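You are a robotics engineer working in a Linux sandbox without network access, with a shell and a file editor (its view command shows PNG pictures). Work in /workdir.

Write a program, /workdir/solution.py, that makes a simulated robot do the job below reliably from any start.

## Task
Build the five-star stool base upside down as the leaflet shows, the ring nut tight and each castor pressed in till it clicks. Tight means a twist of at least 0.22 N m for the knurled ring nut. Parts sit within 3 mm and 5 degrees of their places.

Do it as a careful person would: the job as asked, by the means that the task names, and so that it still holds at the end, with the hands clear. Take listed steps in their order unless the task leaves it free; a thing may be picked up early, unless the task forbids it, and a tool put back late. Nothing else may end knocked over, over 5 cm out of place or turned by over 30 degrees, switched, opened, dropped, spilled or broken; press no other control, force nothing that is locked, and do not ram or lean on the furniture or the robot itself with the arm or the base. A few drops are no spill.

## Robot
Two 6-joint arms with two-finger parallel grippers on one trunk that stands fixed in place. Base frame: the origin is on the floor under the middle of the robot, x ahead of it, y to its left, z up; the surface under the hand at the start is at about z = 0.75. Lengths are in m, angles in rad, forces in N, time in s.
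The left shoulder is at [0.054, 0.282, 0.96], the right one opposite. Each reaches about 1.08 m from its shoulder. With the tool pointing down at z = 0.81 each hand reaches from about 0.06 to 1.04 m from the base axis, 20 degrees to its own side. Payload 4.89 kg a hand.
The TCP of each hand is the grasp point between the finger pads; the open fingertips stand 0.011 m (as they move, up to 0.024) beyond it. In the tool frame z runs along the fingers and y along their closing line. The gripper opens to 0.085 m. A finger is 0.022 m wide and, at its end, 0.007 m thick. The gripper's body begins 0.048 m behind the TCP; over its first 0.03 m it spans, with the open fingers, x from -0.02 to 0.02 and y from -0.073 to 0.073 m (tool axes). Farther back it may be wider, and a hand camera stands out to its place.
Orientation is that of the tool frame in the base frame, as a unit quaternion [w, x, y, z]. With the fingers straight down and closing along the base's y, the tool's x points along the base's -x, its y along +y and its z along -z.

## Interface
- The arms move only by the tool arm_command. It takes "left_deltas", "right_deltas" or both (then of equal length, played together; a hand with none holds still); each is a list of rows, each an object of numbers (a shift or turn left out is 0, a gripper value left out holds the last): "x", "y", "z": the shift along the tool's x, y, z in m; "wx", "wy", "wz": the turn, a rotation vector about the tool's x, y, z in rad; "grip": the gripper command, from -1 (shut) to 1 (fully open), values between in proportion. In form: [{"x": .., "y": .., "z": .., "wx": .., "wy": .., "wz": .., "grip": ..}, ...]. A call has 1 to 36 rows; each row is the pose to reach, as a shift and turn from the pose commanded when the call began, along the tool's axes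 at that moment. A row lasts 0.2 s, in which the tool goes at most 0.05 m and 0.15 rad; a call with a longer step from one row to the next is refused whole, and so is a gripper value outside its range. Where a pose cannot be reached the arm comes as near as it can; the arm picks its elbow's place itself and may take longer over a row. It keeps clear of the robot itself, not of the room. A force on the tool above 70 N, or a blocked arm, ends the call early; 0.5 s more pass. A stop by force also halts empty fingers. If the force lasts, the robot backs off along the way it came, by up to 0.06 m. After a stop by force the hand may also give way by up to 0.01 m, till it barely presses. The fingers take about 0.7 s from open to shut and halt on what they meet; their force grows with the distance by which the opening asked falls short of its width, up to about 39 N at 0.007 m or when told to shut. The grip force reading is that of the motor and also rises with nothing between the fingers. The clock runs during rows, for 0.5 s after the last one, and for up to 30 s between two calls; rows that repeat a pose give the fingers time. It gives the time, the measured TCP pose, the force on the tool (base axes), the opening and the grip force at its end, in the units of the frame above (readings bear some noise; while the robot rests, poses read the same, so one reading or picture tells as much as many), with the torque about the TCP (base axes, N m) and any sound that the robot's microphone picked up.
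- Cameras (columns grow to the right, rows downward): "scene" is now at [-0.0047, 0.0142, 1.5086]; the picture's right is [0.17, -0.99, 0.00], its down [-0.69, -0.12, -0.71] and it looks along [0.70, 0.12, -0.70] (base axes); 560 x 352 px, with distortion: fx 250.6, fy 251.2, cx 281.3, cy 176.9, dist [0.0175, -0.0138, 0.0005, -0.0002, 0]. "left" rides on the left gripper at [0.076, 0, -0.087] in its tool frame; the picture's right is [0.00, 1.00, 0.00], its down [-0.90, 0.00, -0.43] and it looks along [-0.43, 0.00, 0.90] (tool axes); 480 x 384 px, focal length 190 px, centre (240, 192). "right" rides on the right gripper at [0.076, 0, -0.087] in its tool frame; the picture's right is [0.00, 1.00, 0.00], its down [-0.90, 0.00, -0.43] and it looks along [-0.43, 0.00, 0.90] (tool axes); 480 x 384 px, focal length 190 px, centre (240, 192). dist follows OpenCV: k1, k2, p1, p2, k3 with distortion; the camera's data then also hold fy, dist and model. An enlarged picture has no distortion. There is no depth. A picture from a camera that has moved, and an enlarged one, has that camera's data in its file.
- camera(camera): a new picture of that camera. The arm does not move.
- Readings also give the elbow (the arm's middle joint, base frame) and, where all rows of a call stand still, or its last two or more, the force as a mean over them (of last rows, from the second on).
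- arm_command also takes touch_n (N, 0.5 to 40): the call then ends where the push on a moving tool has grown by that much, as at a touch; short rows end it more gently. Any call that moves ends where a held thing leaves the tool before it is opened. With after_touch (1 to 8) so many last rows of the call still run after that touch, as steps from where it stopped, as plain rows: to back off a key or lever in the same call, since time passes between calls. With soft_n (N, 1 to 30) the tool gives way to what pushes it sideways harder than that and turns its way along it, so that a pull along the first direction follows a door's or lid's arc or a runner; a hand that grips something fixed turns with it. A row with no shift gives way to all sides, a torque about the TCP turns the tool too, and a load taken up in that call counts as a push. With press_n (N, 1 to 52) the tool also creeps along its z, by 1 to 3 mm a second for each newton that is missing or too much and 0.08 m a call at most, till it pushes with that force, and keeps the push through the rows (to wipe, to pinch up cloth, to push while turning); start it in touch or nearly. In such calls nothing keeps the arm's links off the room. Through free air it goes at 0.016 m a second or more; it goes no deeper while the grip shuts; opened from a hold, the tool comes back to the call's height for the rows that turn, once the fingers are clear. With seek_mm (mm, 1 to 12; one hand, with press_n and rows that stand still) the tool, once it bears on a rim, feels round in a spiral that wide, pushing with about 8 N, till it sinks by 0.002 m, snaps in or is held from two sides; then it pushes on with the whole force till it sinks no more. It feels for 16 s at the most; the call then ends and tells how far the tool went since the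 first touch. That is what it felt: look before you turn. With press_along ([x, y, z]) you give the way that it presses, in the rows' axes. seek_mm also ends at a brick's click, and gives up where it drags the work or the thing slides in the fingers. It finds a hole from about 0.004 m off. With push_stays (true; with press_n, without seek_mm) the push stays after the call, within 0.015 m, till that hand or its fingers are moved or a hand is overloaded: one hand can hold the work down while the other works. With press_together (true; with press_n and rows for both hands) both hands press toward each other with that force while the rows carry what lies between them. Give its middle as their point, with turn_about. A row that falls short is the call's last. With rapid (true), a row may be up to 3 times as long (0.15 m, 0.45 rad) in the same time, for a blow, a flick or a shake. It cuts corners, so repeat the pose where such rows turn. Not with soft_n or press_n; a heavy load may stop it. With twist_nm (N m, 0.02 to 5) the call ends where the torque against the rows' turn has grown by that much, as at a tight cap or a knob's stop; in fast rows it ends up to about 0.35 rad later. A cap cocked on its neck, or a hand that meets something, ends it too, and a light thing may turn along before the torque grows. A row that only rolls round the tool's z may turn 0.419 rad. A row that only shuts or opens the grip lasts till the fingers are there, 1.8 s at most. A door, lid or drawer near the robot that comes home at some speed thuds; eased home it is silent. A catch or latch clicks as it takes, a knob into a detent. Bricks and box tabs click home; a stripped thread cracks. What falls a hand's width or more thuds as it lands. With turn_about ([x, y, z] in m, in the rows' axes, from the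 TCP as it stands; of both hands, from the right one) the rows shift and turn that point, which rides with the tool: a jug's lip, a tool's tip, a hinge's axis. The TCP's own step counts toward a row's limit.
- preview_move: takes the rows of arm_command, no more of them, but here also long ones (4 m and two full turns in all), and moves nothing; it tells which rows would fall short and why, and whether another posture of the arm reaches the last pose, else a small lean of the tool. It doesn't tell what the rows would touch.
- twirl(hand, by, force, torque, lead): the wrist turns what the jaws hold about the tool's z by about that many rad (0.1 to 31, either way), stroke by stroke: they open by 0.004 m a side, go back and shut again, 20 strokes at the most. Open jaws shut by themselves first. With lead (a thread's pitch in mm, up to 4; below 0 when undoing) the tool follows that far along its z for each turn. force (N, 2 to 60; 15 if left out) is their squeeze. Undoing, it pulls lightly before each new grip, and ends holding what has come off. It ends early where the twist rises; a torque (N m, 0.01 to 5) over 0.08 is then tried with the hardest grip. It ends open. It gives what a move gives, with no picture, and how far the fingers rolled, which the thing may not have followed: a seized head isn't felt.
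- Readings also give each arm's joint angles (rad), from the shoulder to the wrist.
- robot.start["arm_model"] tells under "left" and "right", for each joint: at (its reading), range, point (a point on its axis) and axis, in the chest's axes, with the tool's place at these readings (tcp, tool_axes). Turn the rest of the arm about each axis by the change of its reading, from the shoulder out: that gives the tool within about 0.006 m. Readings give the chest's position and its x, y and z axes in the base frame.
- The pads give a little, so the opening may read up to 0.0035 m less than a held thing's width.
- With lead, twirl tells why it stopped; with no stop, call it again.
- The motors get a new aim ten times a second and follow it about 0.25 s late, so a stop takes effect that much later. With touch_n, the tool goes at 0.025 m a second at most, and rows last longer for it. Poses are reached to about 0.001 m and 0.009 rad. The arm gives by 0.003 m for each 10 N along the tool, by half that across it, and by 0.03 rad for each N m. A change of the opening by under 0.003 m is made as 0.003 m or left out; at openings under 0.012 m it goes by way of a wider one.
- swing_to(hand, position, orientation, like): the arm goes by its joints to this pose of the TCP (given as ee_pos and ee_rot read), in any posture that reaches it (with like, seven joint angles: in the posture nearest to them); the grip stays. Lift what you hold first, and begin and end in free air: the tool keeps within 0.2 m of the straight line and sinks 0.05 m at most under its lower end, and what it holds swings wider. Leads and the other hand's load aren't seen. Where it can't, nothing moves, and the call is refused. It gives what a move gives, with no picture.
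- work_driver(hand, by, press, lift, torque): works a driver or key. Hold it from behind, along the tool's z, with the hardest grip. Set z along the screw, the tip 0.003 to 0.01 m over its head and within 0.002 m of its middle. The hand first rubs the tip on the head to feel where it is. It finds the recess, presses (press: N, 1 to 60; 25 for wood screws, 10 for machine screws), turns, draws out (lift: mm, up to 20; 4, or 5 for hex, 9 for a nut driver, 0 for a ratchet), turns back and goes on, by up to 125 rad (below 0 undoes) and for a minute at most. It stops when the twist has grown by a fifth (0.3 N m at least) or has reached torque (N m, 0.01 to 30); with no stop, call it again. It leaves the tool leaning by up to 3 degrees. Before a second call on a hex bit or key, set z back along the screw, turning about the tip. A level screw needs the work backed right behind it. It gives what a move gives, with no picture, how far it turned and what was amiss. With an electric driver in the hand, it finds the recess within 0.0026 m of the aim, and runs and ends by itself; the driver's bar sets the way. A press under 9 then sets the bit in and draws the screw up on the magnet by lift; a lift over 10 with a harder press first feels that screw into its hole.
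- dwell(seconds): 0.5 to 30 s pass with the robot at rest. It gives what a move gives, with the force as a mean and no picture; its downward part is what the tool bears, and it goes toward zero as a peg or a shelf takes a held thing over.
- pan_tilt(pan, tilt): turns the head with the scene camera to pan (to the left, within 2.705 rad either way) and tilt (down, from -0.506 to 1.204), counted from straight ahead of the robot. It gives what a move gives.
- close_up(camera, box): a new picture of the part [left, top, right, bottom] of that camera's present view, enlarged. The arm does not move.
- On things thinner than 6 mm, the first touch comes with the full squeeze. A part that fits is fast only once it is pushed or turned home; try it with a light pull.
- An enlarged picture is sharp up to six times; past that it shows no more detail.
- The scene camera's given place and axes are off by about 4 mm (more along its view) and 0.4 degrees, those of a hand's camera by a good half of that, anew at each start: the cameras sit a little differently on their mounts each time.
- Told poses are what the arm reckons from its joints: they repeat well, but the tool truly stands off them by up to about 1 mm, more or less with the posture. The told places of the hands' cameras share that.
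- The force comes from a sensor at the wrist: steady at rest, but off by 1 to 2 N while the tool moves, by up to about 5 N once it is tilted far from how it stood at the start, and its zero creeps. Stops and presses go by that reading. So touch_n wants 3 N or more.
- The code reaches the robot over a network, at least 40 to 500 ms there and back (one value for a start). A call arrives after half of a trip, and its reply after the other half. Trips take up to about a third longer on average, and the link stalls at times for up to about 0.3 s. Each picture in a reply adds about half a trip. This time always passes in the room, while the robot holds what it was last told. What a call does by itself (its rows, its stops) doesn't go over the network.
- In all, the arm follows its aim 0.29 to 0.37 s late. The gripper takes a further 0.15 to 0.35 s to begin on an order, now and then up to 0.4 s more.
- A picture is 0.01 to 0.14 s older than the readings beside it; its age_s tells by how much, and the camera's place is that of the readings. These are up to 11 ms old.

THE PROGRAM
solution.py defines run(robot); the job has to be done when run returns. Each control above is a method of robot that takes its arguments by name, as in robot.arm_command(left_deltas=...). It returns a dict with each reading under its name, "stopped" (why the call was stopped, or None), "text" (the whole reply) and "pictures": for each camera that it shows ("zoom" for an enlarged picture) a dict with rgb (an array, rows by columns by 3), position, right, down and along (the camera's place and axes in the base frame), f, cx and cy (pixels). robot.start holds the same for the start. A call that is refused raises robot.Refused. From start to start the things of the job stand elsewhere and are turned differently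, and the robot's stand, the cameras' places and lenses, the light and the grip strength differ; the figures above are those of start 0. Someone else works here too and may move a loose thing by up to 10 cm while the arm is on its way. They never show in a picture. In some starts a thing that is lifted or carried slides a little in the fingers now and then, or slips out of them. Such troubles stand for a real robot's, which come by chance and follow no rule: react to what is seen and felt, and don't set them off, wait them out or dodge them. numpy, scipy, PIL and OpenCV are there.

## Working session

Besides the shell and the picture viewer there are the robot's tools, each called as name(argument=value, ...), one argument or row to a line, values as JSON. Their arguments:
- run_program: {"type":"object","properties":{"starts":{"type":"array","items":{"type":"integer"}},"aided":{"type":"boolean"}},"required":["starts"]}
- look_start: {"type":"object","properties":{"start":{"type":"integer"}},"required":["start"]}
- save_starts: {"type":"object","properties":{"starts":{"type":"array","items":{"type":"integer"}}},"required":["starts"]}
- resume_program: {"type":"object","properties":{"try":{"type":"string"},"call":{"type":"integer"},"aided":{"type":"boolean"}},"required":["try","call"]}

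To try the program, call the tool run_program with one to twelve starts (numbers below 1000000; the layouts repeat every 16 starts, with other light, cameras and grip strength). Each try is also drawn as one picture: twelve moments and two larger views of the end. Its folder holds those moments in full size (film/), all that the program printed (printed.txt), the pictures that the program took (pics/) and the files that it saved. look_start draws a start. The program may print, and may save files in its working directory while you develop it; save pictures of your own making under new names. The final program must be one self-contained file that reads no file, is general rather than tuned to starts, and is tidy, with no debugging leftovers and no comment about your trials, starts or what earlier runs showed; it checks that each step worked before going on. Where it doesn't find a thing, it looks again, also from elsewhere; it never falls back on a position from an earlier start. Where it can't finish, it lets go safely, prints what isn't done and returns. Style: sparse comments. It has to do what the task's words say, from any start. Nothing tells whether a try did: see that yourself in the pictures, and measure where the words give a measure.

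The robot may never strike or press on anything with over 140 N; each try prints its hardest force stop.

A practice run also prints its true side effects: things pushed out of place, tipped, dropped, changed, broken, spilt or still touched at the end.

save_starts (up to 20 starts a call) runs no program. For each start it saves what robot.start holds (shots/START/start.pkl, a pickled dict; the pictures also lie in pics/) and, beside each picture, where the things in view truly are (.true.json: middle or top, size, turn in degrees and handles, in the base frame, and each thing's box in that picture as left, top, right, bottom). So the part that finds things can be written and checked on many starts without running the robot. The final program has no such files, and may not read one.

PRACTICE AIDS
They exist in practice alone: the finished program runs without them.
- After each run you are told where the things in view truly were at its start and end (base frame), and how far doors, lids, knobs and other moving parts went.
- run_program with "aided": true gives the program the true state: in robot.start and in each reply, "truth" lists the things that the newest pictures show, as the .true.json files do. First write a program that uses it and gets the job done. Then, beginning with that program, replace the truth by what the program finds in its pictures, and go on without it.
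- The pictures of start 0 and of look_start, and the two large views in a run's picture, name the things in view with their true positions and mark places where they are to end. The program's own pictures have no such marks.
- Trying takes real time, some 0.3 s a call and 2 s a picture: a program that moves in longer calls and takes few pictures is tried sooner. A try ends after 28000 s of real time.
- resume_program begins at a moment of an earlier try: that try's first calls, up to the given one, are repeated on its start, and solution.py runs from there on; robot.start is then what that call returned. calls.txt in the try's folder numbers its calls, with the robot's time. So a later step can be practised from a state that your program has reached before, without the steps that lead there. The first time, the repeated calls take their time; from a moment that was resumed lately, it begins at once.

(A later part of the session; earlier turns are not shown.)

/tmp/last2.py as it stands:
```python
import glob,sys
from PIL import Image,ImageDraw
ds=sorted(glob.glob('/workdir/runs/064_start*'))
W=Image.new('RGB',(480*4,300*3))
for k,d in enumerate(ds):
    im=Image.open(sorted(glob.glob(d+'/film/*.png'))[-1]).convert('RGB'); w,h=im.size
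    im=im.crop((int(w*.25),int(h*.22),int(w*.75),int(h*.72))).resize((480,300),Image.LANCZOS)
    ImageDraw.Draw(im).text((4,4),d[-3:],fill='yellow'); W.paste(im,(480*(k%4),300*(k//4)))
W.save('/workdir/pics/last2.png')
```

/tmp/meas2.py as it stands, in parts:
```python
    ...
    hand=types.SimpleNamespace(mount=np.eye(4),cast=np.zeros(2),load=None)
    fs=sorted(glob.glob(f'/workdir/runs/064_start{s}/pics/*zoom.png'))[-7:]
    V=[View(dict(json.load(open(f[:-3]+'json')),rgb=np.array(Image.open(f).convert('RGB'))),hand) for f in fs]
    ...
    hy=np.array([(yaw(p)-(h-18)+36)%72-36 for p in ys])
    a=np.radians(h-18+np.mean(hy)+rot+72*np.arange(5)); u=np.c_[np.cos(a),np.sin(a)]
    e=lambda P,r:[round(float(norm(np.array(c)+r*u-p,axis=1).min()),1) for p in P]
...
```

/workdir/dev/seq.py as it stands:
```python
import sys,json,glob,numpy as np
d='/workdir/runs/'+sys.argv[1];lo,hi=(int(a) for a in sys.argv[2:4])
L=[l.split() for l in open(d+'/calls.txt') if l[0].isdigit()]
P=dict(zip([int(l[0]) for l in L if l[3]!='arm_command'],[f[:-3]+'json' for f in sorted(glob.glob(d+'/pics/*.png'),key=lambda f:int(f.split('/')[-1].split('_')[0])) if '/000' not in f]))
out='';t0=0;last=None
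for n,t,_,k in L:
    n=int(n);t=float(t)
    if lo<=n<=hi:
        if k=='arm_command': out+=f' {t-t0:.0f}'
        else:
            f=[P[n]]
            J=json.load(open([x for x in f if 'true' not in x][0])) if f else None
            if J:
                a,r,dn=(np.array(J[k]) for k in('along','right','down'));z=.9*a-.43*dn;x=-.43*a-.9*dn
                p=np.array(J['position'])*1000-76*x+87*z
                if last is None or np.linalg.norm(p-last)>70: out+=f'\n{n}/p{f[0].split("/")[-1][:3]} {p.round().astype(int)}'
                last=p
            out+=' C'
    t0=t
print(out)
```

run_program(
  starts=[167,168,169,170,171,172,173,174,175,176,177,178],
)

```text
start 167: the program ran to its end; ended at 1331 s after 696 calls; force stops 0; side effects: none; picture: runs/068_start167/film.png
truly, at the start (base frame, m): slotted hub middle [0.837, 0.177, 0.783], turned 84.0 degrees; aluminium leg middle [0.607, 0.524, 0.777], turned -90.0 degrees; nylon sleeve middle [0.618, -0.113, 0.771], turned 58.0 degrees; aluminium leg middle [0.663, 0.524, 0.777], turned -90.0 degrees; nylon sleeve middle [0.552, -0.094, 0.759], turned -95.0 degrees; aluminium leg middle [0.719, 0.524, 0.777], turned -90.0 degrees; nylon sleeve middle [0.652, -0.049, 0.762], turned -91.0 degrees; aluminium leg middle [0.775, 0.524, 0.777], turned -90.0 degrees; nylon sleeve middle [0.798, -0.088, 0.771], turned -45.0 degrees; aluminium leg middle [0.831, 0.524, 0.777], turned -90.0 degrees; nylon sleeve middle [0.894, -0.141, 0.771], turned 5.0 degrees; retaining plate middle [0.922, 0.57, 0.767], turned -90.0 degrees; push-in castor middle [0.654, -0.202, 0.783], turned -27.0 degrees; push-in castor middle [0.741, -0.162, 0.783], turned -15.0 degrees; push-in castor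 middle [0.794, -0.24, 0.783], turned 7.0 degrees; push-in castor middle [0.968, -0.177, 0.774], turned 125.0 degrees
truly, at the end (base frame, m): slotted hub middle [0.722, 0.185, 0.783], turned 88.0 degrees; aluminium leg middle [0.632, 0.258, 0.768], turned 142.0 degrees; nylon sleeve middle [0.793, 0.369, 0.776], turned 83.0 degrees; aluminium leg middle [0.767, 0.297, 0.768], turned 70.0 degrees; nylon sleeve middle [0.567, 0.075, 0.776], turned -130.0 degrees; aluminium leg middle [0.76, 0.071, 0.768], turned -74.0 degrees; nylon sleeve middle [0.572, 0.304, 0.776], turned -63.0 degrees; aluminium leg middle [0.846, 0.182, 0.768], turned -1.0 degrees; nylon sleeve middle [0.922, 0.18, 0.776], turned -37.0 degrees; aluminium leg middle [0.629, 0.117, 0.768], turned -145.0 degrees; nylon sleeve middle [0.782, -0.002, 0.776], turned 22.0 degrees; retaining plate middle [0.727, 0.185, 0.794], turned -115.0 degrees; push-in castor middle [0.56, 0.314, 0.81], turned 143.0 degrees; push-in castor middle [0.553, 0.066, 0.81], turned -146.0 degrees; push-in castor middle [0.798, 0.384, 0.81], turned 70.0 degrees; push-in castor middle [0.938, 0.18, 0.81], turned 0.0 degrees
Trying again: a retaining plate slipped out of the fingers.
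Trying again: the fingers missed a retaining plate.
The base is built.

start 168: the program ran to its end; ended at 1208 s after 670 calls; force stops 0; side effects: none; picture: runs/068_start168/film.png
truly, at the start (base frame, m): slotted hub middle [0.76, 0.262, 0.783], turned 96.0 degrees; aluminium leg middle [0.632, 0.628, 0.777], turned -90.0 degrees; nylon sleeve middle [0.554, 0.023, 0.76], turned -105.0 degrees; aluminium leg middle [0.688, 0.628, 0.777], turned -90.0 degrees; nylon sleeve middle [0.649, 0.052, 0.762], turned 20.0 degrees; aluminium leg middle [0.744, 0.628, 0.777], turned -90.0 degrees; nylon sleeve middle [0.722, 0.0, 0.771], turned -82.0 degrees; aluminium leg middle [0.8, 0.629, 0.777], turned -90.0 degrees; nylon sleeve middle [0.85, 0.099, 0.762], turned -14.0 degrees; aluminium leg middle [0.856, 0.629, 0.777], turned -90.0 degrees; nylon sleeve middle [0.89, 0.03, 0.771], turned 171.0 degrees; retaining plate middle [1.011, 0.683, 0.765], turned 100.0 degrees; push-in castor middle [0.549, -0.072, 0.778], turned -11.0 degrees; push-in castor middle [0.639, -0.043, 0.783], turned 8.0 degrees; push-in castor middle [0.723, -0.139, 0.783], turned 25.0 degrees; push-in castor middle [0.819, -0.063, 0.803], turned -90.0 degrees
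truly, at the end (base frame, m): slotted hub middle [0.72, 0.28, 0.783], turned 86.0 degrees; aluminium leg middle [0.754, 0.164, 0.768], turned -76.0 degrees; nylon sleeve middle [0.772, 0.091, 0.776], turned -98.0 degrees; aluminium leg middle [0.769, 0.39, 0.768], turned 68.0 degrees; aluminium leg middle [0.633, 0.356, 0.768], turned 140.0 degrees; nylon sleeve middle [0.575, 0.405, 0.776], turned -43.0 degrees; aluminium leg middle [0.844, 0.271, 0.768], turned -4.0 degrees; aluminium leg middle [0.622, 0.216, 0.768], turned -148.0 degrees; nylon sleeve middle [0.559, 0.176, 0.776], turned -179.0 degrees; retaining plate middle [0.724, 0.28, 0.794], turned 63.0 degrees; push-in castor middle [0.545, 0.167, 0.81], turned -147.0 degrees; push-in castor middle [0.777, 0.075, 0.81], turned -75.0 degrees; push-in castor middle [0.935, 0.265, 0.81], turned -3.0 degrees; push-in castor middle [0.802, 0.475, 0.81], turned 68.0 degrees; push-in castor middle [0.563, 0.415, 0.81], turned 140.0 degrees; knurled ring nut middle [0.724, 0.279, 0.809], turned -90.0 degrees
Trying again: a leg slipped out of the fingers.
Trying again: a castor was not found.
Trying again: a castor was not found.
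The base is built.

start 169: the program ran to its end; ended at 1167 s after 580 calls; force stops 0; side effects: none; picture: runs/068_start169/film.png
truly, at the start (base frame, m): slotted hub middle [0.759, 0.28, 0.783], turned -71.0 degrees; aluminium leg middle [0.599, 0.576, 0.777], turned -91.0 degrees; nylon sleeve middle [0.568, -0.227, 0.762], turned 180.0 degrees; aluminium leg middle [0.655, 0.574, 0.777], turned -91.0 degrees; nylon sleeve middle [0.764, -0.092, 0.771], turned 123.0 degrees; aluminium leg middle [0.711, 0.573, 0.777], turned -91.0 degrees; nylon sleeve middle [0.707, -0.024, 0.771], turned -139.0 degrees; aluminium leg middle [0.767, 0.572, 0.777], turned -91.0 degrees; nylon sleeve middle [0.794, 0.103, 0.762], turned -21.0 degrees; aluminium leg middle [0.823, 0.57, 0.777], turned -91.0 degrees; nylon sleeve middle [0.821, -0.017, 0.771], turned 165.0 degrees; retaining plate middle [0.979, 0.609, 0.765], turned -75.0 degrees; push-in castor middle [0.636, -0.188, 0.783], turned 55.0 degrees; push-in castor middle [0.712, -0.127, 0.783], turned -57.0 degrees; push-in castor middle [0.809, -0.202, 0.783], turned -67.0 degrees; push-in castor middle [0.82, -0.113, 0.803], turned -90.0 degrees
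truly, at the end (base frame, m): slotted hub middle [0.748, 0.247, 0.783], turned -77.0 degrees; aluminium leg middle [0.629, 0.219, 0.768], turned -167.0 degrees; nylon sleeve middle [0.924, 0.17, 0.776], turned -143.0 degrees; aluminium leg middle [0.683, 0.349, 0.768], turned 121.0 degrees; nylon sleeve middle [0.873, 0.392, 0.776], turned 159.0 degrees; aluminium leg middle [0.823, 0.335, 0.768], turned 48.0 degrees; nylon sleeve middle [0.555, 0.202, 0.776], turned -130.0 degrees; aluminium leg middle [0.854, 0.199, 0.768], turned -23.0 degrees; nylon sleeve middle [0.644, 0.413, 0.776], turned 5.0 degrees; aluminium leg middle [0.734, 0.128, 0.768], turned -95.0 degrees; nylon sleeve middle [0.728, 0.052, 0.776], turned 159.0 degrees; retaining plate middle [0.745, 0.246, 0.794], turned -101.0 degrees; push-in castor middle [0.54, 0.199, 0.81], turned -167.0 degrees; push-in castor middle [0.636, 0.427, 0.81], turned 121.0 degrees; push-in castor middle [0.883, 0.404, 0.81], turned 49.0 degrees; push-in castor middle [0.726, 0.037, 0.81], turned -96.0 degrees
The base is built.

start 170: the program ran to its end; ended at 1354 s after 591 calls; force stops 0; side effects: none; picture: runs/068_start170/film.png
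truly, at the start (base frame, m): slotted hub middle [0.744, 0.226, 0.783], turned -132.0 degrees; aluminium leg middle [0.61, 0.553, 0.777], turned -88.0 degrees; nylon sleeve middle [0.587, -0.039, 0.771], turned 32.0 degrees; aluminium leg middle [0.666, 0.554, 0.777], turned -88.0 degrees; nylon sleeve middle [0.684, -0.01, 0.771], turned -143.0 degrees; aluminium leg middle [0.722, 0.556, 0.777], turned -88.0 degrees; nylon sleeve middle [0.728, -0.112, 0.771], turned -81.0 degrees; aluminium leg middle [0.778, 0.557, 0.777], turned -88.0 degrees; nylon sleeve middle [0.838, 0.074, 0.762], turned 136.0 degrees; aluminium leg middle [0.834, 0.559, 0.777], turned -88.0 degrees; nylon sleeve middle [0.859, -0.068, 0.771], turned 54.0 degrees; retaining plate middle [0.924, 0.607, 0.767], turned -88.0 degrees; push-in castor middle [0.574, -0.241, 0.777], turned 131.0 degrees; push-in castor middle [0.618, -0.118, 0.783], turned 52.0 degrees; push-in castor middle [0.741, -0.199, 0.783], turned -7.0 degrees; push-in castor middle [1.001, -0.118, 0.774], turned 81.0 degrees
truly, at the end (base frame, m): slotted hub middle [0.732, 0.22, 0.783], turned -128.0 degrees; aluminium leg middle [0.635, 0.296, 0.768], turned 142.0 degrees; nylon sleeve middle [0.924, 0.216, 0.776], turned 58.0 degrees; aluminium leg middle [0.77, 0.335, 0.768], turned 70.0 degrees; nylon sleeve middle [0.567, 0.114, 0.776], turned -146.0 degrees; aluminium leg middle [0.762, 0.107, 0.768], turned -74.0 degrees; nylon sleeve middle [0.576, 0.343, 0.776], turned -37.0 degrees; aluminium leg middle [0.848, 0.218, 0.768], turned -2.0 degrees; nylon sleeve middle [0.796, 0.406, 0.776], turned 160.0 degrees; aluminium leg middle [0.629, 0.156, 0.768], turned -146.0 degrees; nylon sleeve middle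 [0.783, 0.034, 0.776], turned 54.0 degrees; retaining plate middle [0.729, 0.222, 0.794], turned -123.0 degrees; push-in castor middle [0.787, 0.02, 0.81], turned -74.0 degrees; push-in castor middle [0.553, 0.105, 0.81], turned -147.0 degrees; push-in castor middle [0.94, 0.215, 0.81], turned -2.0 degrees; push-in castor middle [0.563, 0.353, 0.81], turned 142.0 degrees
The base is built.

start 171: the program ran to its end; ended at 1103 s after 596 calls; force stops 0; side effects: none; picture: runs/068_start171/film.png
truly, at the start (base frame, m): slotted hub middle [0.744, 0.207, 0.783], turned 170.0 degrees; aluminium leg middle [0.62, 0.579, 0.777], turned -91.0 degrees; nylon sleeve middle [0.585, -0.029, 0.771], turned 6.0 degrees; aluminium leg middle [0.676, 0.577, 0.777], turned -91.0 degrees; nylon sleeve middle [0.619, -0.145, 0.771], turned -136.0 degrees; aluminium leg middle [0.732, 0.576, 0.777], turned -91.0 degrees; nylon sleeve middle [0.736, -0.071, 0.771], turned 117.0 degrees; aluminium leg middle [0.788, 0.575, 0.777], turned -91.0 degrees; nylon sleeve middle [0.788, -0.054, 0.771], turned 113.0 degrees; aluminium leg middle [0.844, 0.573, 0.777], turned -91.0 degrees; nylon sleeve middle [0.952, 0.014, 0.762], turned -166.0 degrees; retaining plate middle [0.936, 0.616, 0.767], turned -91.0 degrees; push-in castor middle [0.603, -0.237, 0.781], turned 59.0 degrees; push-in castor middle [0.68, -0.113, 0.803], turned -90.0 degrees; push-in castor middle [0.68, -0.185, 0.783], turned 88.0 degrees; push-in castor middle [0.82, -0.113, 0.803], turned -90.0 degrees
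truly, at the end (base frame, m): slotted hub middle [0.736, 0.227, 0.783], turned 158.0 degrees; aluminium leg middle [0.767, 0.115, 0.768], turned -75.0 degrees; nylon sleeve middle [0.809, 0.412, 0.776], turned 43.0 degrees; aluminium leg middle [0.646, 0.306, 0.768], turned 141.0 degrees; nylon sleeve middle [0.932, 0.219, 0.776], turned -169.0 degrees; aluminium leg middle [0.781, 0.342, 0.768], turned 68.0 degrees; nylon sleeve middle [0.587, 0.354, 0.776], turned 153.0 degrees; aluminium leg middle [0.857, 0.224, 0.768], turned -4.0 degrees; nylon sleeve middle [0.573, 0.127, 0.776], turned 125.0 degrees; aluminium leg middle [0.637, 0.167, 0.768], turned -148.0 degrees; nylon sleeve middle [0.786, 0.042, 0.776], turned -165.0 degrees; retaining plate middle [0.737, 0.23, 0.794], turned -117.0 degrees; push-in castor middle [0.575, 0.364, 0.81], turned 142.0 degrees; push-in castor middle [0.814, 0.427, 0.81], turned 72.0 degrees; push-in castor middle [0.559, 0.118, 0.81], turned -148.0 degrees; push-in castor middle [0.79, 0.027, 0.81], turned -75.0 degrees
Trying again: the fingers missed a sleeve.
The base is built.

start 172: the program ran to its end; ended at 1209 s after 593 calls; force stops 0; side effects: none; picture: runs/068_start172/film.png
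truly, at the start (base frame, m): slotted hub middle [0.79, 0.138, 0.783], turned -25.0 degrees; aluminium leg middle [0.608, 0.475, 0.777], turned -90.0 degrees; nylon sleeve middle [0.607, -0.183, 0.771], turned -74.0 degrees; aluminium leg middle [0.664, 0.475, 0.777], turned -90.0 degrees; nylon sleeve middle [0.773, -0.073, 0.76], turned 157.0 degrees; aluminium leg middle [0.72, 0.476, 0.777], turned -90.0 degrees; nylon sleeve middle [0.567, -0.106, 0.762], turned -33.0 degrees; aluminium leg middle [0.776, 0.476, 0.777], turned -90.0 degrees; nylon sleeve middle [0.988, -0.115, 0.762], turned -104.0 degrees; aluminium leg middle [0.832, 0.476, 0.777], turned -90.0 degrees; nylon sleeve middle [0.836, -0.118, 0.771], turned 50.0 degrees; retaining plate middle [0.922, 0.522, 0.767], turned -90.0 degrees; push-in castor middle [0.565, -0.301, 0.782], turned -22.0 degrees; push-in castor middle [0.751, -0.213, 0.783], turned -169.0 degrees; push-in castor middle [0.754, -0.307, 0.783], turned 12.0 degrees; push-in castor middle [0.82, -0.213, 0.803], turned -90.0 degrees
truly, at the end (base frame, m): slotted hub middle [0.721, 0.133, 0.783], turned -57.0 degrees; aluminium leg middle [0.748, 0.016, 0.768], turned -75.0 degrees; aluminium leg middle [0.625, 0.206, 0.768], turned 140.0 degrees; nylon sleeve middle [0.788, 0.312, 0.776], turned 115.0 degrees; aluminium leg middle [0.76, 0.242, 0.768], turned 69.0 degrees; nylon sleeve middle [0.912, 0.12, 0.776], turned -3.0 degrees; aluminium leg middle [0.836, 0.124, 0.768], turned -3.0 degrees; nylon sleeve middle [0.553, 0.025, 0.776], turned -82.0 degrees; aluminium leg middle [0.617, 0.066, 0.768], turned -147.0 degrees; nylon sleeve middle [0.768, -0.057, 0.776], turned 51.0 degrees; retaining plate middle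 [0.718, 0.13, 0.794], turned -123.0 degrees; push-in castor middle [0.555, 0.264, 0.81], turned 140.0 degrees; push-in castor middle [0.54, 0.017, 0.81], turned -148.0 degrees; push-in castor middle [0.794, 0.327, 0.81], turned 68.0 degrees; push-in castor middle [0.772, -0.073, 0.81], turned -75.0 degrees; push-in castor middle [0.928, 0.119, 0.81], turned -2.0 degrees
The base is built.

start 173: the program ran to its end; ended at 1103 s after 602 calls; force stops 0; side effects: none; picture: runs/068_start173/film.png
truly, at the start (base frame, m): slotted hub middle [0.73, 0.259, 0.783], turned -146.0 degrees; aluminium leg middle [0.625, 0.561, 0.777], turned -90.0 degrees; nylon sleeve middle [0.552, -0.095, 0.76], turned 55.0 degrees; aluminium leg middle [0.681, 0.561, 0.777], turned -90.0 degrees; nylon sleeve middle [0.662, 0.012, 0.76], turned 148.0 degrees; aluminium leg middle [0.737, 0.562, 0.777], turned -90.0 degrees; nylon sleeve middle [0.615, -0.073, 0.771], turned 90.0 degrees; aluminium leg middle [0.793, 0.562, 0.777], turned -90.0 degrees; nylon sleeve middle [0.786, -0.045, 0.771], turned 60.0 degrees; aluminium leg middle [0.849, 0.562, 0.777], turned -90.0 degrees; nylon sleeve middle [0.944, 0.013, 0.762], turned -159.0 degrees; retaining plate middle [0.94, 0.608, 0.767], turned -90.0 degrees; push-in castor middle [0.562, -0.197, 0.78], turned 170.0 degrees; push-in castor middle [0.681, -0.14, 0.789], turned 71.0 degrees; push-in castor middle [0.664, -0.264, 0.774], turned 127.0 degrees; push-in castor middle [0.801, -0.151, 0.783], turned 159.0 degrees
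truly, at the end (base frame, m): slotted hub middle [0.74, 0.22, 0.783], turned -128.0 degrees; aluminium leg middle [0.768, 0.108, 0.768], turned -74.0 degrees; aluminium leg middle [0.779, 0.334, 0.768], turned 69.0 degrees; nylon sleeve middle [0.789, 0.035, 0.776], turned 88.0 degrees; aluminium leg middle [0.644, 0.297, 0.768], turned 141.0 degrees; aluminium leg middle [0.855, 0.217, 0.768], turned -3.0 degrees; nylon sleeve middle [0.585, 0.344, 0.776], turned 81.0 degrees; aluminium leg middle [0.638, 0.157, 0.768], turned -146.0 degrees; nylon sleeve middle [0.931, 0.214, 0.776], turned -145.0 degrees; retaining plate middle [0.737, 0.222, 0.794], turned -123.0 degrees; push-in castor middle [0.947, 0.213, 0.81], turned -3.0 degrees; push-in castor middle [0.562, 0.106, 0.81], turned -146.0 degrees; push-in castor middle [0.572, 0.354, 0.81], turned 142.0 degrees; push-in castor middle [0.812, 0.419, 0.81], turned 69.0 degrees; push-in castor middle [0.793, 0.02, 0.81], turned -74.0 degrees; knurled ring nut middle [0.737, 0.222, 0.809], turned 8.0 degrees
The base is built.

start 174: the program ran to its end; ended at 1235 s after 623 calls; force stops 0; side effects: none; picture: runs/068_start174/film.png
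truly, at the start (base frame, m): slotted hub middle [0.835, 0.383, 0.783], turned 99.0 degrees; aluminium leg middle [0.611, 0.681, 0.777], turned -91.0 degrees; nylon sleeve middle [0.777, 0.021, 0.771], turned 62.0 degrees; aluminium leg middle [0.667, 0.68, 0.777], turned -91.0 degrees; nylon sleeve middle [0.705, 0.035, 0.771], turned 23.0 degrees; aluminium leg middle [0.723, 0.679, 0.777], turned -91.0 degrees; nylon sleeve middle [0.763, 0.082, 0.771], turned 11.0 degrees; aluminium leg middle [0.779, 0.678, 0.777], turned -91.0 degrees; nylon sleeve middle [0.865, 0.192, 0.762], turned -33.0 degrees; aluminium leg middle [0.835, 0.677, 0.777], turned -91.0 degrees; nylon sleeve middle [0.821, 0.123, 0.762], turned 151.0 degrees; retaining plate middle [0.927, 0.721, 0.767], turned -91.0 degrees; push-in castor middle [0.613, -0.108, 0.783], turned 27.0 degrees; push-in castor middle [0.615, -0.017, 0.783], turned 30.0 degrees; push-in castor middle [0.75, -0.085, 0.803], turned -90.0 degrees; push-in castor middle [0.852, -0.025, 0.783], turned -81.0 degrees
truly, at the end (base frame, m): slotted hub middle [0.724, 0.333, 0.783], turned 88.0 degrees; aluminium leg middle [0.634, 0.406, 0.768], turned 142.0 degrees; nylon sleeve middle [0.923, 0.326, 0.776], turned 87.0 degrees; aluminium leg middle [0.769, 0.445, 0.768], turned 70.0 degrees; nylon sleeve middle [0.782, 0.145, 0.776], turned 29.0 degrees; aluminium leg middle [0.847, 0.329, 0.768], turned -2.0 degrees; nylon sleeve middle [0.567, 0.224, 0.776], turned 12.0 degrees; aluminium leg middle [0.629, 0.266, 0.768], turned -146.0 degrees; nylon sleeve middle [0.575, 0.453, 0.776], turned -27.0 degrees; aluminium leg middle [0.761, 0.218, 0.768], turned -74.0 degrees; nylon sleeve middle [0.795, 0.516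, 0.776], turned 175.0 degrees; retaining plate middle [0.728, 0.332, 0.794], turned -122.0 degrees; push-in castor middle [0.786, 0.13, 0.81], turned -74.0 degrees; push-in castor middle [0.562, 0.463, 0.81], turned 142.0 degrees; push-in castor middle [0.8, 0.531, 0.81], turned 70.0 degrees; push-in castor middle [0.939, 0.325, 0.81], turned -2.0 degrees
The base is built.

start 175: the program ran to its end; ended at 1214 s after 585 calls; force stops 0; side effects: none; picture: runs/068_start175/film.png
truly, at the start (base frame, m): slotted hub middle [0.746, 0.217, 0.783], turned -163.0 degrees; aluminium leg middle [0.607, 0.574, 0.777], turned -90.0 degrees; nylon sleeve middle [0.646, 0.022, 0.759], turned 180.0 degrees; aluminium leg middle [0.663, 0.574, 0.777], turned -90.0 degrees; nylon sleeve middle [0.621, -0.122, 0.771], turned -1.0 degrees; aluminium leg middle [0.719, 0.574, 0.777], turned -90.0 degrees; nylon sleeve middle [0.595, -0.032, 0.771], turned -178.0 degrees; aluminium leg middle [0.775, 0.574, 0.777], turned -90.0 degrees; nylon sleeve middle [0.865, 0.067, 0.762], turned -16.0 degrees; aluminium leg middle [0.831, 0.574, 0.777], turned -90.0 degrees; nylon sleeve middle [0.907, 0.013, 0.762], turned -147.0 degrees; retaining plate middle [0.922, 0.62, 0.767], turned -90.0 degrees; push-in castor middle [0.57, -0.202, 0.783], turned -135.0 degrees; push-in castor middle [0.716, -0.1, 0.783], turned 150.0 degrees; push-in castor middle [0.74, -0.199, 0.783], turned 55.0 degrees; push-in castor middle [0.876, -0.139, 0.783], turned -147.0 degrees
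truly, at the end (base frame, m): slotted hub middle [0.733, 0.226, 0.783], turned -129.0 degrees; aluminium leg middle [0.774, 0.34, 0.768], turned 68.0 degrees; nylon sleeve middle [0.78, 0.041, 0.776], turned 154.0 degrees; aluminium leg middle [0.638, 0.304, 0.768], turned 140.0 degrees; aluminium leg middle [0.761, 0.114, 0.768], turned -75.0 degrees; nylon sleeve middle [0.925, 0.217, 0.776], turned -153.0 degrees; aluminium leg middle [0.849, 0.222, 0.768], turned -3.0 degrees; nylon sleeve middle [0.58, 0.353, 0.776], turned 6.0 degrees; aluminium leg middle [0.629, 0.164, 0.768], turned -147.0 degrees; nylon sleeve middle [0.566, 0.123, 0.776], turned -147.0 degrees; retaining plate middle [0.731, 0.228, 0.794], turned -126.0 degrees; push-in castor middle [0.553, 0.114, 0.81], turned -147.0 degrees; push-in castor middle [0.807, 0.425, 0.81], turned 69.0 degrees; push-in castor middle [0.784, 0.025, 0.81], turned -75.0 degrees; push-in castor middle [0.568, 0.362, 0.81], turned 141.0 degrees; push-in castor middle [0.94, 0.216, 0.81], turned -4.0 degrees
The base is built.

start 176: the program ran to its end; ended at 1419 s after 626 calls; force stops 0; side effects: none; picture: runs/068_start176/film.png
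truly, at the start (base frame, m): slotted hub middle [0.823, 0.167, 0.783], turned -49.0 degrees; aluminium leg middle [0.607, 0.524, 0.777], turned -90.0 degrees; nylon sleeve middle [0.579, -0.253, 0.771], turned -141.0 degrees; aluminium leg middle [0.663, 0.524, 0.777], turned -90.0 degrees; nylon sleeve middle [0.763, -0.091, 0.771], turned -55.0 degrees; aluminium leg middle [0.719, 0.524, 0.777], turned -90.0 degrees; nylon sleeve middle [0.715, -0.09, 0.771], turned -56.0 degrees; aluminium leg middle [0.775, 0.524, 0.777], turned -90.0 degrees; nylon sleeve middle [0.796, -0.011, 0.762], turned 110.0 degrees; aluminium leg middle [0.831, 0.524, 0.777], turned -90.0 degrees; nylon sleeve middle [0.897, -0.112, 0.771], turned -69.0 degrees; retaining plate middle [0.922, 0.57, 0.767], turned -90.0 degrees; push-in castor middle [0.591, -0.164, 0.785], turned 168.0 degrees; push-in castor middle [0.668, -0.158, 0.803], turned -91.0 degrees; push-in castor middle [0.819, -0.256, 0.783], turned -62.0 degrees; push-in castor middle [1.004, -0.111, 0.774], turned 104.0 degrees
truly, at the end (base frame, m): slotted hub middle [0.727, 0.182, 0.783], turned -56.0 degrees; aluminium leg middle [0.843, 0.176, 0.768], turned -2.0 degrees; aluminium leg middle [0.756, 0.066, 0.768], turned -74.0 degrees; nylon sleeve middle [0.572, 0.301, 0.776], turned -25.0 degrees; aluminium leg middle [0.765, 0.292, 0.768], turned 70.0 degrees; nylon sleeve middle [0.919, 0.173, 0.776], turned -46.0 degrees; aluminium leg middle [0.631, 0.254, 0.768], turned 142.0 degrees; nylon sleeve middle [0.791, 0.363, 0.776], turned 131.0 degrees; aluminium leg middle [0.625, 0.114, 0.768], turned -146.0 degrees; nylon sleeve middle [0.777, -0.007, 0.776], turned -74.0 degrees; retaining plate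 middle [0.724, 0.18, 0.794], turned -122.0 degrees; push-in castor middle [0.797, 0.377, 0.81], turned 69.0 degrees; push-in castor middle [0.549, 0.063, 0.81], turned -146.0 degrees; push-in castor middle [0.559, 0.311, 0.81], turned 142.0 degrees; push-in castor middle [0.935, 0.172, 0.81], turned -2.0 degrees; push-in castor middle [0.781, -0.022, 0.81], turned -75.0 degrees
Trying again: a leg slipped out of the fingers.
The base is built.

start 177: the program ran to its end; ended at 1173 s after 594 calls; force stops 0; side effects: none; picture: runs/068_start177/film.png
truly, at the start (base frame, m): slotted hub middle [0.809, 0.273, 0.783], turned -174.0 degrees; aluminium leg middle [0.626, 0.58, 0.777], turned -93.0 degrees; nylon sleeve middle [0.565, -0.012, 0.762], turned 71.0 degrees; aluminium leg middle [0.682, 0.577, 0.777], turned -93.0 degrees; nylon sleeve middle [0.778, -0.046, 0.771], turned 5.0 degrees; aluminium leg middle [0.738, 0.574, 0.777], turned -93.0 degrees; nylon sleeve middle [0.655, -0.113, 0.771], turned -121.0 degrees; aluminium leg middle [0.794, 0.57, 0.777], turned -93.0 degrees; nylon sleeve middle [0.986, -0.011, 0.762], turned 156.0 degrees; aluminium leg middle [0.849, 0.567, 0.777], turned -93.0 degrees; nylon sleeve middle [0.849, -0.034, 0.771], turned -93.0 degrees; retaining plate middle [0.943, 0.607, 0.767], turned -93.0 degrees; push-in castor middle [0.616, -0.193, 0.783], turned 24.0 degrees; push-in castor middle [0.591, -0.107, 0.783], turned -160.0 degrees; push-in castor middle [0.77, -0.205, 0.784], turned -29.0 degrees; push-in castor middle [0.82, -0.113, 0.803], turned -90.0 degrees
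truly, at the end (base frame, m): slotted hub middle [0.735, 0.223, 0.783], turned 159.0 degrees; aluminium leg middle [0.767, 0.112, 0.768], turned -75.0 degrees; nylon sleeve middle [0.586, 0.35, 0.776], turned 108.0 degrees; aluminium leg middle [0.779, 0.338, 0.768], turned 69.0 degrees; nylon sleeve middle [0.807, 0.408, 0.776], turned 32.0 degrees; aluminium leg middle [0.644, 0.302, 0.768], turned 141.0 degrees; aluminium leg middle [0.856, 0.22, 0.768], turned -3.0 degrees; nylon sleeve middle [0.787, 0.039, 0.776], turned 163.0 degrees; aluminium leg middle [0.637, 0.162, 0.768], turned -147.0 degrees; nylon sleeve middle [0.932, 0.216, 0.776], turned -82.0 degrees; retaining plate middle [0.737, 0.226, 0.794], turned -123.0 degrees; push-in castor middle [0.573, 0.359, 0.81], turned 142.0 degrees; push-in castor middle [0.56, 0.112, 0.81], turned -147.0 degrees; push-in castor middle [0.812, 0.423, 0.81], turned 69.0 degrees; push-in castor middle [0.791, 0.024, 0.81], turned -75.0 degrees; push-in castor middle [0.947, 0.215, 0.81], turned -3.0 degrees
The base is built.

start 178: the program ran to its end; ended at 1299 s after 594 calls; force stops 1, the hardest at 70 N; side effects: none; picture: runs/068_start178/film.png
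truly, at the start (base frame, m): slotted hub middle [0.727, 0.112, 0.783], turned -71.0 degrees; aluminium leg middle [0.607, 0.475, 0.777], turned -90.0 degrees; nylon sleeve middle [0.77, -0.122, 0.771], turned -25.0 degrees; aluminium leg middle [0.663, 0.475, 0.777], turned -90.0 degrees; nylon sleeve middle [0.608, -0.181, 0.771], turned 158.0 degrees; aluminium leg middle [0.719, 0.475, 0.777], turned -90.0 degrees; nylon sleeve middle [0.738, -0.186, 0.771], turned 117.0 degrees; aluminium leg middle [0.775, 0.475, 0.777], turned -90.0 degrees; nylon sleeve middle [0.982, -0.141, 0.762], turned 117.0 degrees; aluminium leg middle [0.831, 0.475, 0.777], turned -90.0 degrees; nylon sleeve middle [0.805, -0.021, 0.762], turned -22.0 degrees; retaining plate middle [0.922, 0.52, 0.767], turned -90.0 degrees; push-in castor middle [0.628, -0.287, 0.783], turned -25.0 degrees; push-in castor middle [0.636, -0.112, 0.783], turned 69.0 degrees; push-in castor middle [0.718, -0.267, 0.784], turned 172.0 degrees; push-in castor middle [0.82, -0.213, 0.803], turned -90.0 degrees
truly, at the end (base frame, m): slotted hub middle [0.721, 0.132, 0.783], turned -56.0 degrees; aluminium leg middle [0.758, 0.242, 0.768], turned 70.0 degrees; nylon sleeve middle [0.557, 0.02, 0.776], turned -26.0 degrees; aluminium leg middle [0.625, 0.203, 0.768], turned 142.0 degrees; nylon sleeve middle [0.565, 0.25, 0.776], turned -162.0 degrees; aluminium leg middle [0.837, 0.126, 0.768], turned -2.0 degrees; nylon sleeve middle [0.913, 0.124, 0.776], turned 149.0 degrees; aluminium leg middle [0.752, 0.015, 0.768], turned -73.0 degrees; nylon sleeve middle [0.773, -0.057, 0.776], turned 119.0 degrees; aluminium leg middle [0.619, 0.062, 0.768], turned -146.0 degrees; nylon sleeve middle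 [0.784, 0.313, 0.776], turned -9.0 degrees; retaining plate middle [0.719, 0.129, 0.794], turned -119.0 degrees; push-in castor middle [0.778, -0.072, 0.81], turned -73.0 degrees; push-in castor middle [0.929, 0.124, 0.81], turned -1.0 degrees; push-in castor middle [0.79, 0.328, 0.81], turned 70.0 degrees; push-in castor middle [0.544, 0.011, 0.81], turned -144.0 degrees
Trying again: a castor slipped out of the fingers.
The base is built.
```

```bash
cd /workdir; cp -r runs/068_start178 runs/068_start168 keep/; grep -vE "^[0-9]+ [0-9.]+ s [a-z_]+$" runs/068_start178/calls.txt | head; python3 dev/seq.py 068_start178 80 594 | cut -c1-150
```

```text
 1 2 2 4
84/p108 [721 108 871] C 2 3 2 2 2 C 2 1 2 1 4
96/p122 [829 489 849] C 2 3 2 2 4
102/p129 [630  70 833] C 2 C 2 2 2 2 1 C 4
112/p141 [776 487 851] C 2 3 2 2 4
118/p148 [748  30 831] C 2 1 C 2 2 2 2 1 C 5
129/p160 [719 488 848] C 2 3 2 2 5
135/p167 [821 129 830] C 2 1 C 2 1 1 2 3 2 1 C 6
148/p181 [605 488 848] C 2 3 2 2 7
154/p188 [750 230 830] C 2 C 2 2 2 2 2 C 8
164/p199 [664 488 849] C 2 3 2 2 8 2
171/p207 [634 194 829] C 2 C 2 1 1 C 2 C 2 2 2 2 1 C 5
187/p225 [921 521 844] C 2 3 2 2 4
193/p231 [718 131 856] C 2 C 2 2 2 2 1 C 4
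203/p242 [990 321 827] C 2 3 2 2 4
209/p248 [716 134 853] C 2 C 2 1 2 2 1 3 C 2 2 8 1 1 2 1 8 3 C 2 1 2 8 2 1 2 1 8 3 C 2 2 7 5 2 1 8 3 C 2 2 1 8 4 2 1 3
257/p301 [ 736  132 1127] C 5 6
260/p304 [767 -31 842] C 2 2 2 6
265/p310 [719 131 842] C 2 2 2 1 1 1 1 1 1 1 1 1 2 1 2 1 5 4 6
285/p331 [ 738  131 1128] C 6
287/p333 [636 291 845] C 2 3 2 2 3
293/p339 [787 312 839] C 2 C 2 2 2 2 1 C 5
303/p350 [ 609 -181  855] C 2 3 2 2 4
309/p356 [567 248 839] C 2 C 2 1 2 2 1 1 C 5
320/p368 [ 737 -185  854] C 2 3 2 2 4
326/p374 [911 124 840] C 2 C 2 2 2 2 1 C 4
336/p384 [ 772 -122  853] C 2 3 2 2 3
342/p391 [561  20 840] C 2 C 2 2 2 2 1 C 4 4 4 5
355/p404 [ 976 -142  846] C 2 3 2 2 3
361/p411 [768 -57 839] C 2 C 2 2 2 1 1 C 6
371/p421 [ 823 -196  882] C 2 3 2 2 2 2 1 4 4 4 4
383/p434 [ 739  133 1128] C 4
385/p436 [ 796  320 1142] C C C C C 4 5
392/p443 [ 796 -179 1145] C C C C C C 5 4 4
401/p453 [ 645 -290  850] C 2 3 2 2 4
407/p459 [781 -56 865] C 2 1 1 C 2 2 2 1 1 4 4 4 5 C 2 3 2 3 2 2 2 1 5
431/p484 [ 700 -262  848] C 2 3 2 2 6
437/p490 [780 303 866] C 2 C 3 1 2 2 2 1 4 C 2 3 2 6 2 2 2 1 4 4 4 5
460/p514 [ 821 -342  840] C 2 3 2 2 5
466/p521 [558  -2 865] C 3 1 C 3 1 2 1 1 1 2 C 2 1 1 C 3 2 2 2 1 5 4 4 6 C 2 3 2 3 2 2 2 2 8 4 4 4
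504/p560 [ 657 -117  844] C 2 3 2 2 7
510/p567 [894 128 865] C 3 C 3 2 2 2 1 5 4 4 7 C 2 3 3 5 2 2 2 1 5 4 4 7
535/p593 [ 927 -245  845] C 3 3 2 2 6
541/p599 [556 231 863] C 3 C 3 2 2 2 1 6 4 4 6 C 2 3 2 8 2 2 2 2 2 2 1 2 1 6
568/p627 [ 737  132 1127] C C C C C C C 6
576/p635 [552  27 887] C 2 3 3 1 2 1 2 1 6
586/p646 [ 740  131 1126] C C C C C C C 4 4
```

```bash
cd /workdir; cat > /tmp/meas.py <<'EOF'
D={167:(88,(727,185),[],[(793,369),(567,75),(572,304),(922,180),(782,-2)],[(560,314),(553,66),(798,384),(938,180)]),
168:(86,(724,280),[],[(772,91),(575,405),(559,176)],[(545,167),(777,75),(935,265),(802,475),(563,415)]),
169:(-77,(745,246),[],[(924,170),(873,392),(555,202),(644,413),(728,52)],[(540,199),(636,427),(883,404),(726,37)]),
170:(-128,(729,222),[],[(924,216),(567,114),(576,343),(796,406),(783,34)],[(787,20),(553,105),(940,215),(563,353)]),
171:(158,(737,230),[],[(809,412),(932,219),(587,354),(573,127),(786,42)],[(575,364),(814,427),(559,118),(790,27)]),
172:(-57,(718,130),[],[(788,312),(912,120),(553,25),(768,-57)],[(555,264),(540,17),(794,327),(772,-73),(928,119)]),
173:(-128,(737,222),[],[(789,35),(585,344),(931,214)],[(947,213),(562,106),(572,354),(812,419),(793,20)]),
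174:(88,(728,332),[],[(923,326),(782,145),(567,224),(575,453),(795,516)],[(786,130),(562,463),(800,531),(939,325)]),
175:(-129,(731,228),[],[(780,41),(925,217),(580,353),(566,123)],[(553,114),(807,425),(784,25),(568,362),(940,216)]),
176:(-56,(724,180),[],[(572,301),(919,173),(791,363),(777,-7)],[(797,377),(549,63),(559,311),(935,172),(781,-22)]),
177:(159,(737,226),[],[(586,350),(807,408),(787,39),(932,216)],[(573,359),(560,112),(812,423),(791,24),(947,215)]),
178:(-56,(719,129),[],[(557,20),(565,250),(913,124),(773,-57),(784,313)],[(778,-72),(929,124),(790,328),(544,11)])}
EOF
sed -i 's/064_start/068_start/' /tmp/meas2.py /tmp/last2.py; python3 /tmp/meas2.py; python3 /tmp/last2.py
```

```text
167 hub yaw - rounded 0.36 (spread 0.02, cam 0.16) sleeves [0.8, 0.7, 0.8, 0.7, 0.2] castors [0.6, 0.4, 0.9, 1.2]
168 hub yaw - rounded -0.09 (spread 0.01, cam -0.20) sleeves [1.2, 0.4, 1.1] castors [1.8, 2.5, 1.1, 1.1, 0.5]
169 hub yaw - rounded 0.03 (spread 0.00, cam 0.33) sleeves [0.3, 1.1, 0.3, 0.7, 0.1] castors [0.4, 0.9, 0.9, 1.0]
170 hub yaw - rounded -0.19 (spread 0.03, cam -0.12) sleeves [1.5, 0.4, 0.6, 1.3, 1.2] castors [0.8, 1.2, 1.3, 1.1]
171 hub yaw - rounded 0.58 (spread 0.00, cam 0.08) sleeves [1.2, 0.9, 0.5, 1.8, 0.4] castors [0.7, 1.1, 1.5, 0.6]
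172 hub yaw - rounded -0.15 (spread 0.01, cam 0.03) sleeves [0.5, 0.8, 1.6, 1.2] castors [1.2, 1.7, 0.8, 0.4, 0.6]
173 hub yaw - rounded -1.22 (spread 0.03, cam -0.45) sleeves [2.6, 1.6, 3.0] castors [2.8, 2.8, 2.2, 1.4, 2.7]
174 hub yaw - rounded -0.02 (spread 0.01, cam 0.04) sleeves [1.0, 0.4, 0.9, 1.1, 1.1] castors [0.3, 1.4, 1.3, 0.8]
175 hub yaw - rounded -0.40 (spread 0.04, cam -0.00) sleeves [1.4, 0.7, 1.5, 1.0] castors [1.0, 1.3, 0.6, 0.6, 1.1]
176 hub yaw - rounded -0.08 (spread 0.01, cam 0.02) sleeves [1.5, 0.4, 0.2, 0.5] castors [1.0, 0.6, 1.4, 0.8, 0.8]
177 hub yaw - rounded -0.09 (spread 0.03, cam -0.01) sleeves [1.3, 0.3, 1.1, 0.8] castors [0.8, 0.5, 1.0, 1.3, 0.3]
178 hub yaw - rounded 0.51 (spread 0.01, cam 0.19) sleeves [2.0, 2.5, 0.6, 1.5, 0.5] castors [1.1, 0.6, 1.0, 2.0]
```

View /workdir/pics/last2.png

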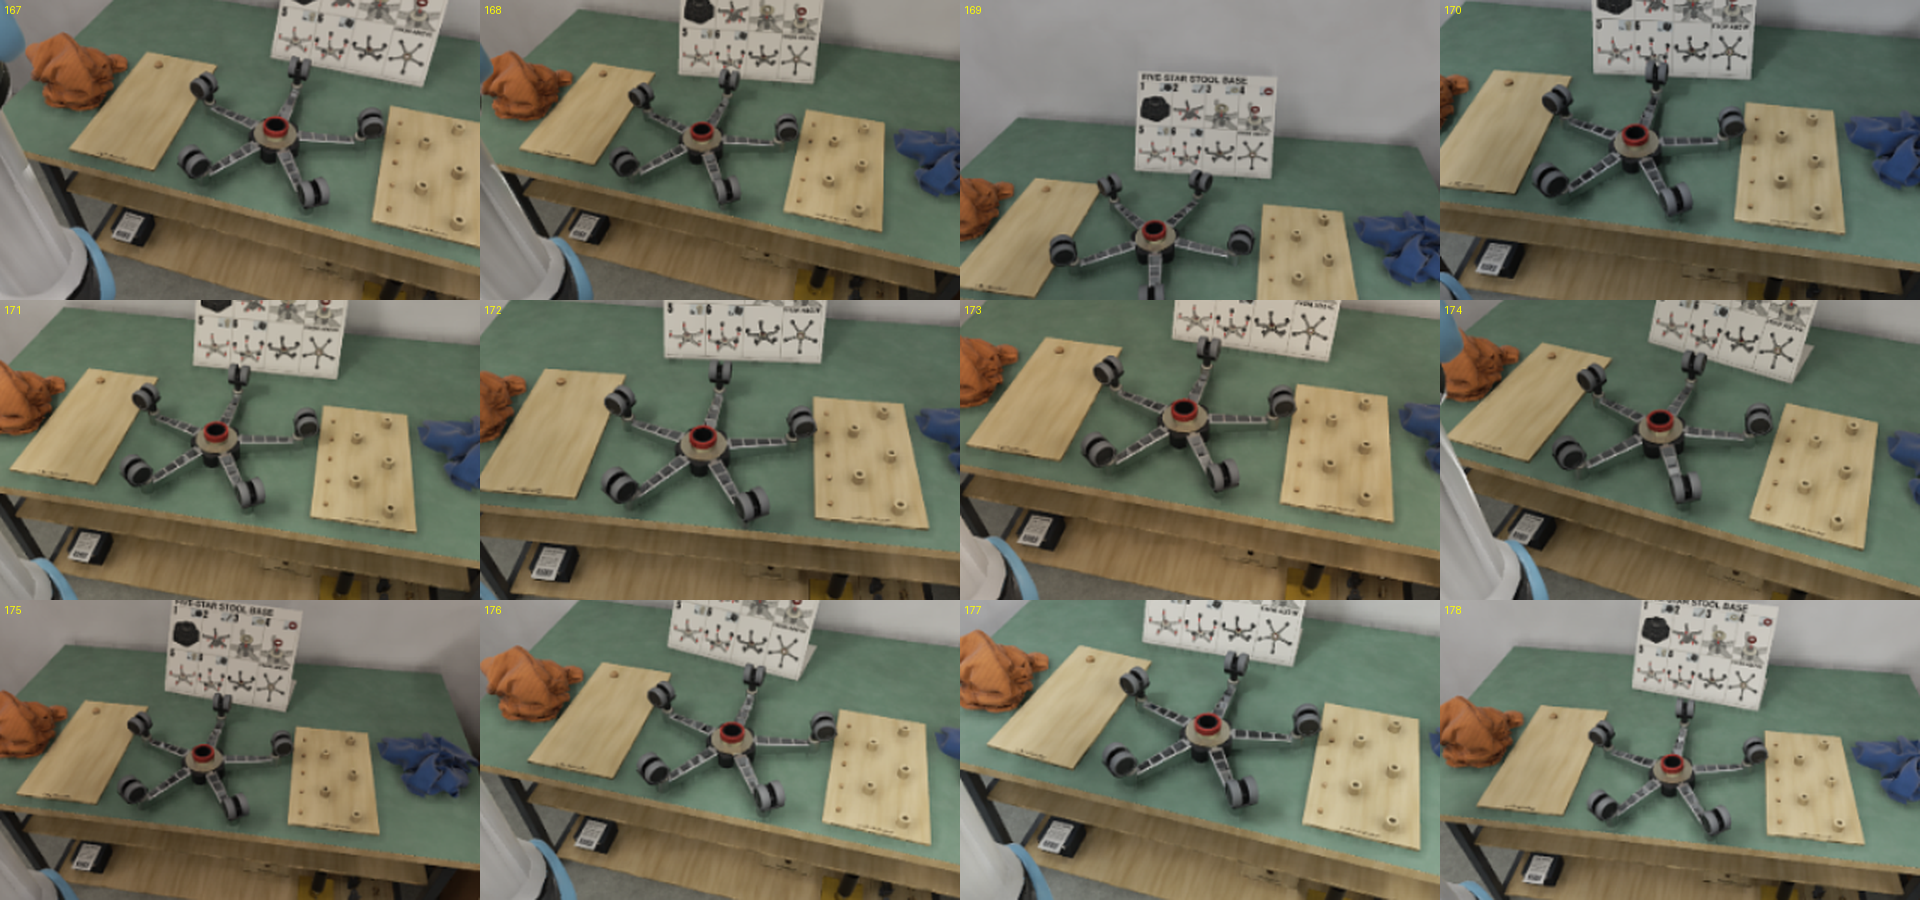

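```bash
cd /workdir; sed -i 's/a=np.radians(h-18+np.mean(hy)+rot+/a=np.radians(h-18+np.clip(np.mean(hy)+rot,-.5,.5)+/' /tmp/meas2.py; python3 /tmp/meas2.py | grep "^17[138]"; cat > solution.py <<'EOF'
def run(robot):
    s = robot.start
    print({k: s.get(k) for k in ('clock', 'stopped', 'heard', 'left_ee_pos', 'left_contact_force', 'right_ee_pos', 'right_contact_force')})
EOF
sed -n 1012,1070p final_068.py
```

```text
171 hub yaw - rounded 0.58 (spread 0.00, cam 0.08) sleeves [1.1, 1.1, 0.3, 1.6, 0.6] castors [0.4, 1.2, 1.2, 0.8]
173 hub yaw - rounded -1.22 (spread 0.03, cam -0.45) sleeves [0.6, 0.9, 0.7] castors [0.3, 0.5, 1.1, 1.3, 0.8]
178 hub yaw - rounded 0.51 (spread 0.01, cam 0.19) sleeves [2.0, 2.5, 0.6, 1.5, 0.5] castors [1.1, 0.6, 1.0, 2.0]
        """Close-set poses from here to the goal, within the last joint's range."""
        ends = np.array([self.pose, goal])
        rolls = self.posture(ends).roll
        way, swing = norm(goal[:3, 3] - self.pose[:3, 3]), norm(goal[:3, 2] - self.pose[:3, 2])
        rows = int(max(way / 44, np.hypot(1.25 * swing, np.ptp(rolls)) / 0.125)) + 1
        origins, z, roll = (np.linspace(a, b, 3 * rows + 1)
                            for a, b in (ends[:, :3, 3], ends[:, :3, 2], rolls[:, None]))
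        z = unit(z)
        fifth = self.wrist(origins, z)[2]
        x = np.cross(z, fifth) * np.sin(roll) - fifth * np.cos(roll)
        return np.array([frame(*columns) for columns in zip(x, np.cross(z, x), z, origins)])

    def drawn_in(self, poses):
        """The poses, brought nearer to the shoulder where the arm would fall short."""
        poses, short = poses.copy(), np.maximum(4 - self.posture(poses).slack, 0)
        poses[:, :2, 3] -= 1.2 * short[:, None] * unit(poses[:, :2, 3] - self.base[:2])
        return poses

    def move(self, *poses, gap=None, pace=48.0, swing=0.145, **options):
        """Goes through the poses, by at most pace and swing a row. Tells whether it got there unstopped."""
        path = [self.pose]
        for pose in poses:
            start = path[-1]
            way, spin = pose[:3, 3] - start[:3, 3], rotvec(inv(start) @ pose)
            count = int(max(norm(way) / pace, norm(spin) / swing)) + 1
            path += [shift(way * k / count) @ start @ turn(spin * k / count) for k in range(1, count + 1)]
        for first in range(0, len(path) - 1, 36):
            steps = inv(path[first]) @ path[first + 1:first + 37]
            rows = [dict(zip(('x', 'y', 'z', 'wx', 'wy', 'wz'), np.r_[step[:3, 3] / 1000, rotvec(step)].tolist()))
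                    for step in steps]
            if gap is not None:
                rows[0]['grip'] = float(np.clip(2 * gap / OPEN - 1, -1, 1))
            self.read(self.robot.arm_command(**{self.name + '_deltas': rows}, **options))
            if self.load and 'left the tool' in str(self.stopped):
                name, self.load = self.load.shape.name, None
                raise Setback(f'a {name} slipped out of the fingers')
            if self.stopped:
                return False
        return True

    def grip(self, gap):
        self.move(self.pose, gap=gap)

    def at(self, pose):
        return norm(pose[:3, 3] - self.pose[:3, 3]) < 3

    def align(self, pose):
        for _ in range(3):
            if not self.move(pose):
                return False
            if np.all(np.abs(pose[:3, 3] - self.pose[:3, 3]) < (0.6, 0.6, 1.5)):
                break
        return self.at(pose)

    def lower_sight(self, height):
        """Corrects the camera's mount along the line of sight, so that things show that much lower."""
        ray = apply(inv(self.camera), FOCUS)
        self.mount = shift(ray * -height / ((self.pose @ self.camera)[2, :3] @ ray)) @ self.mount
```

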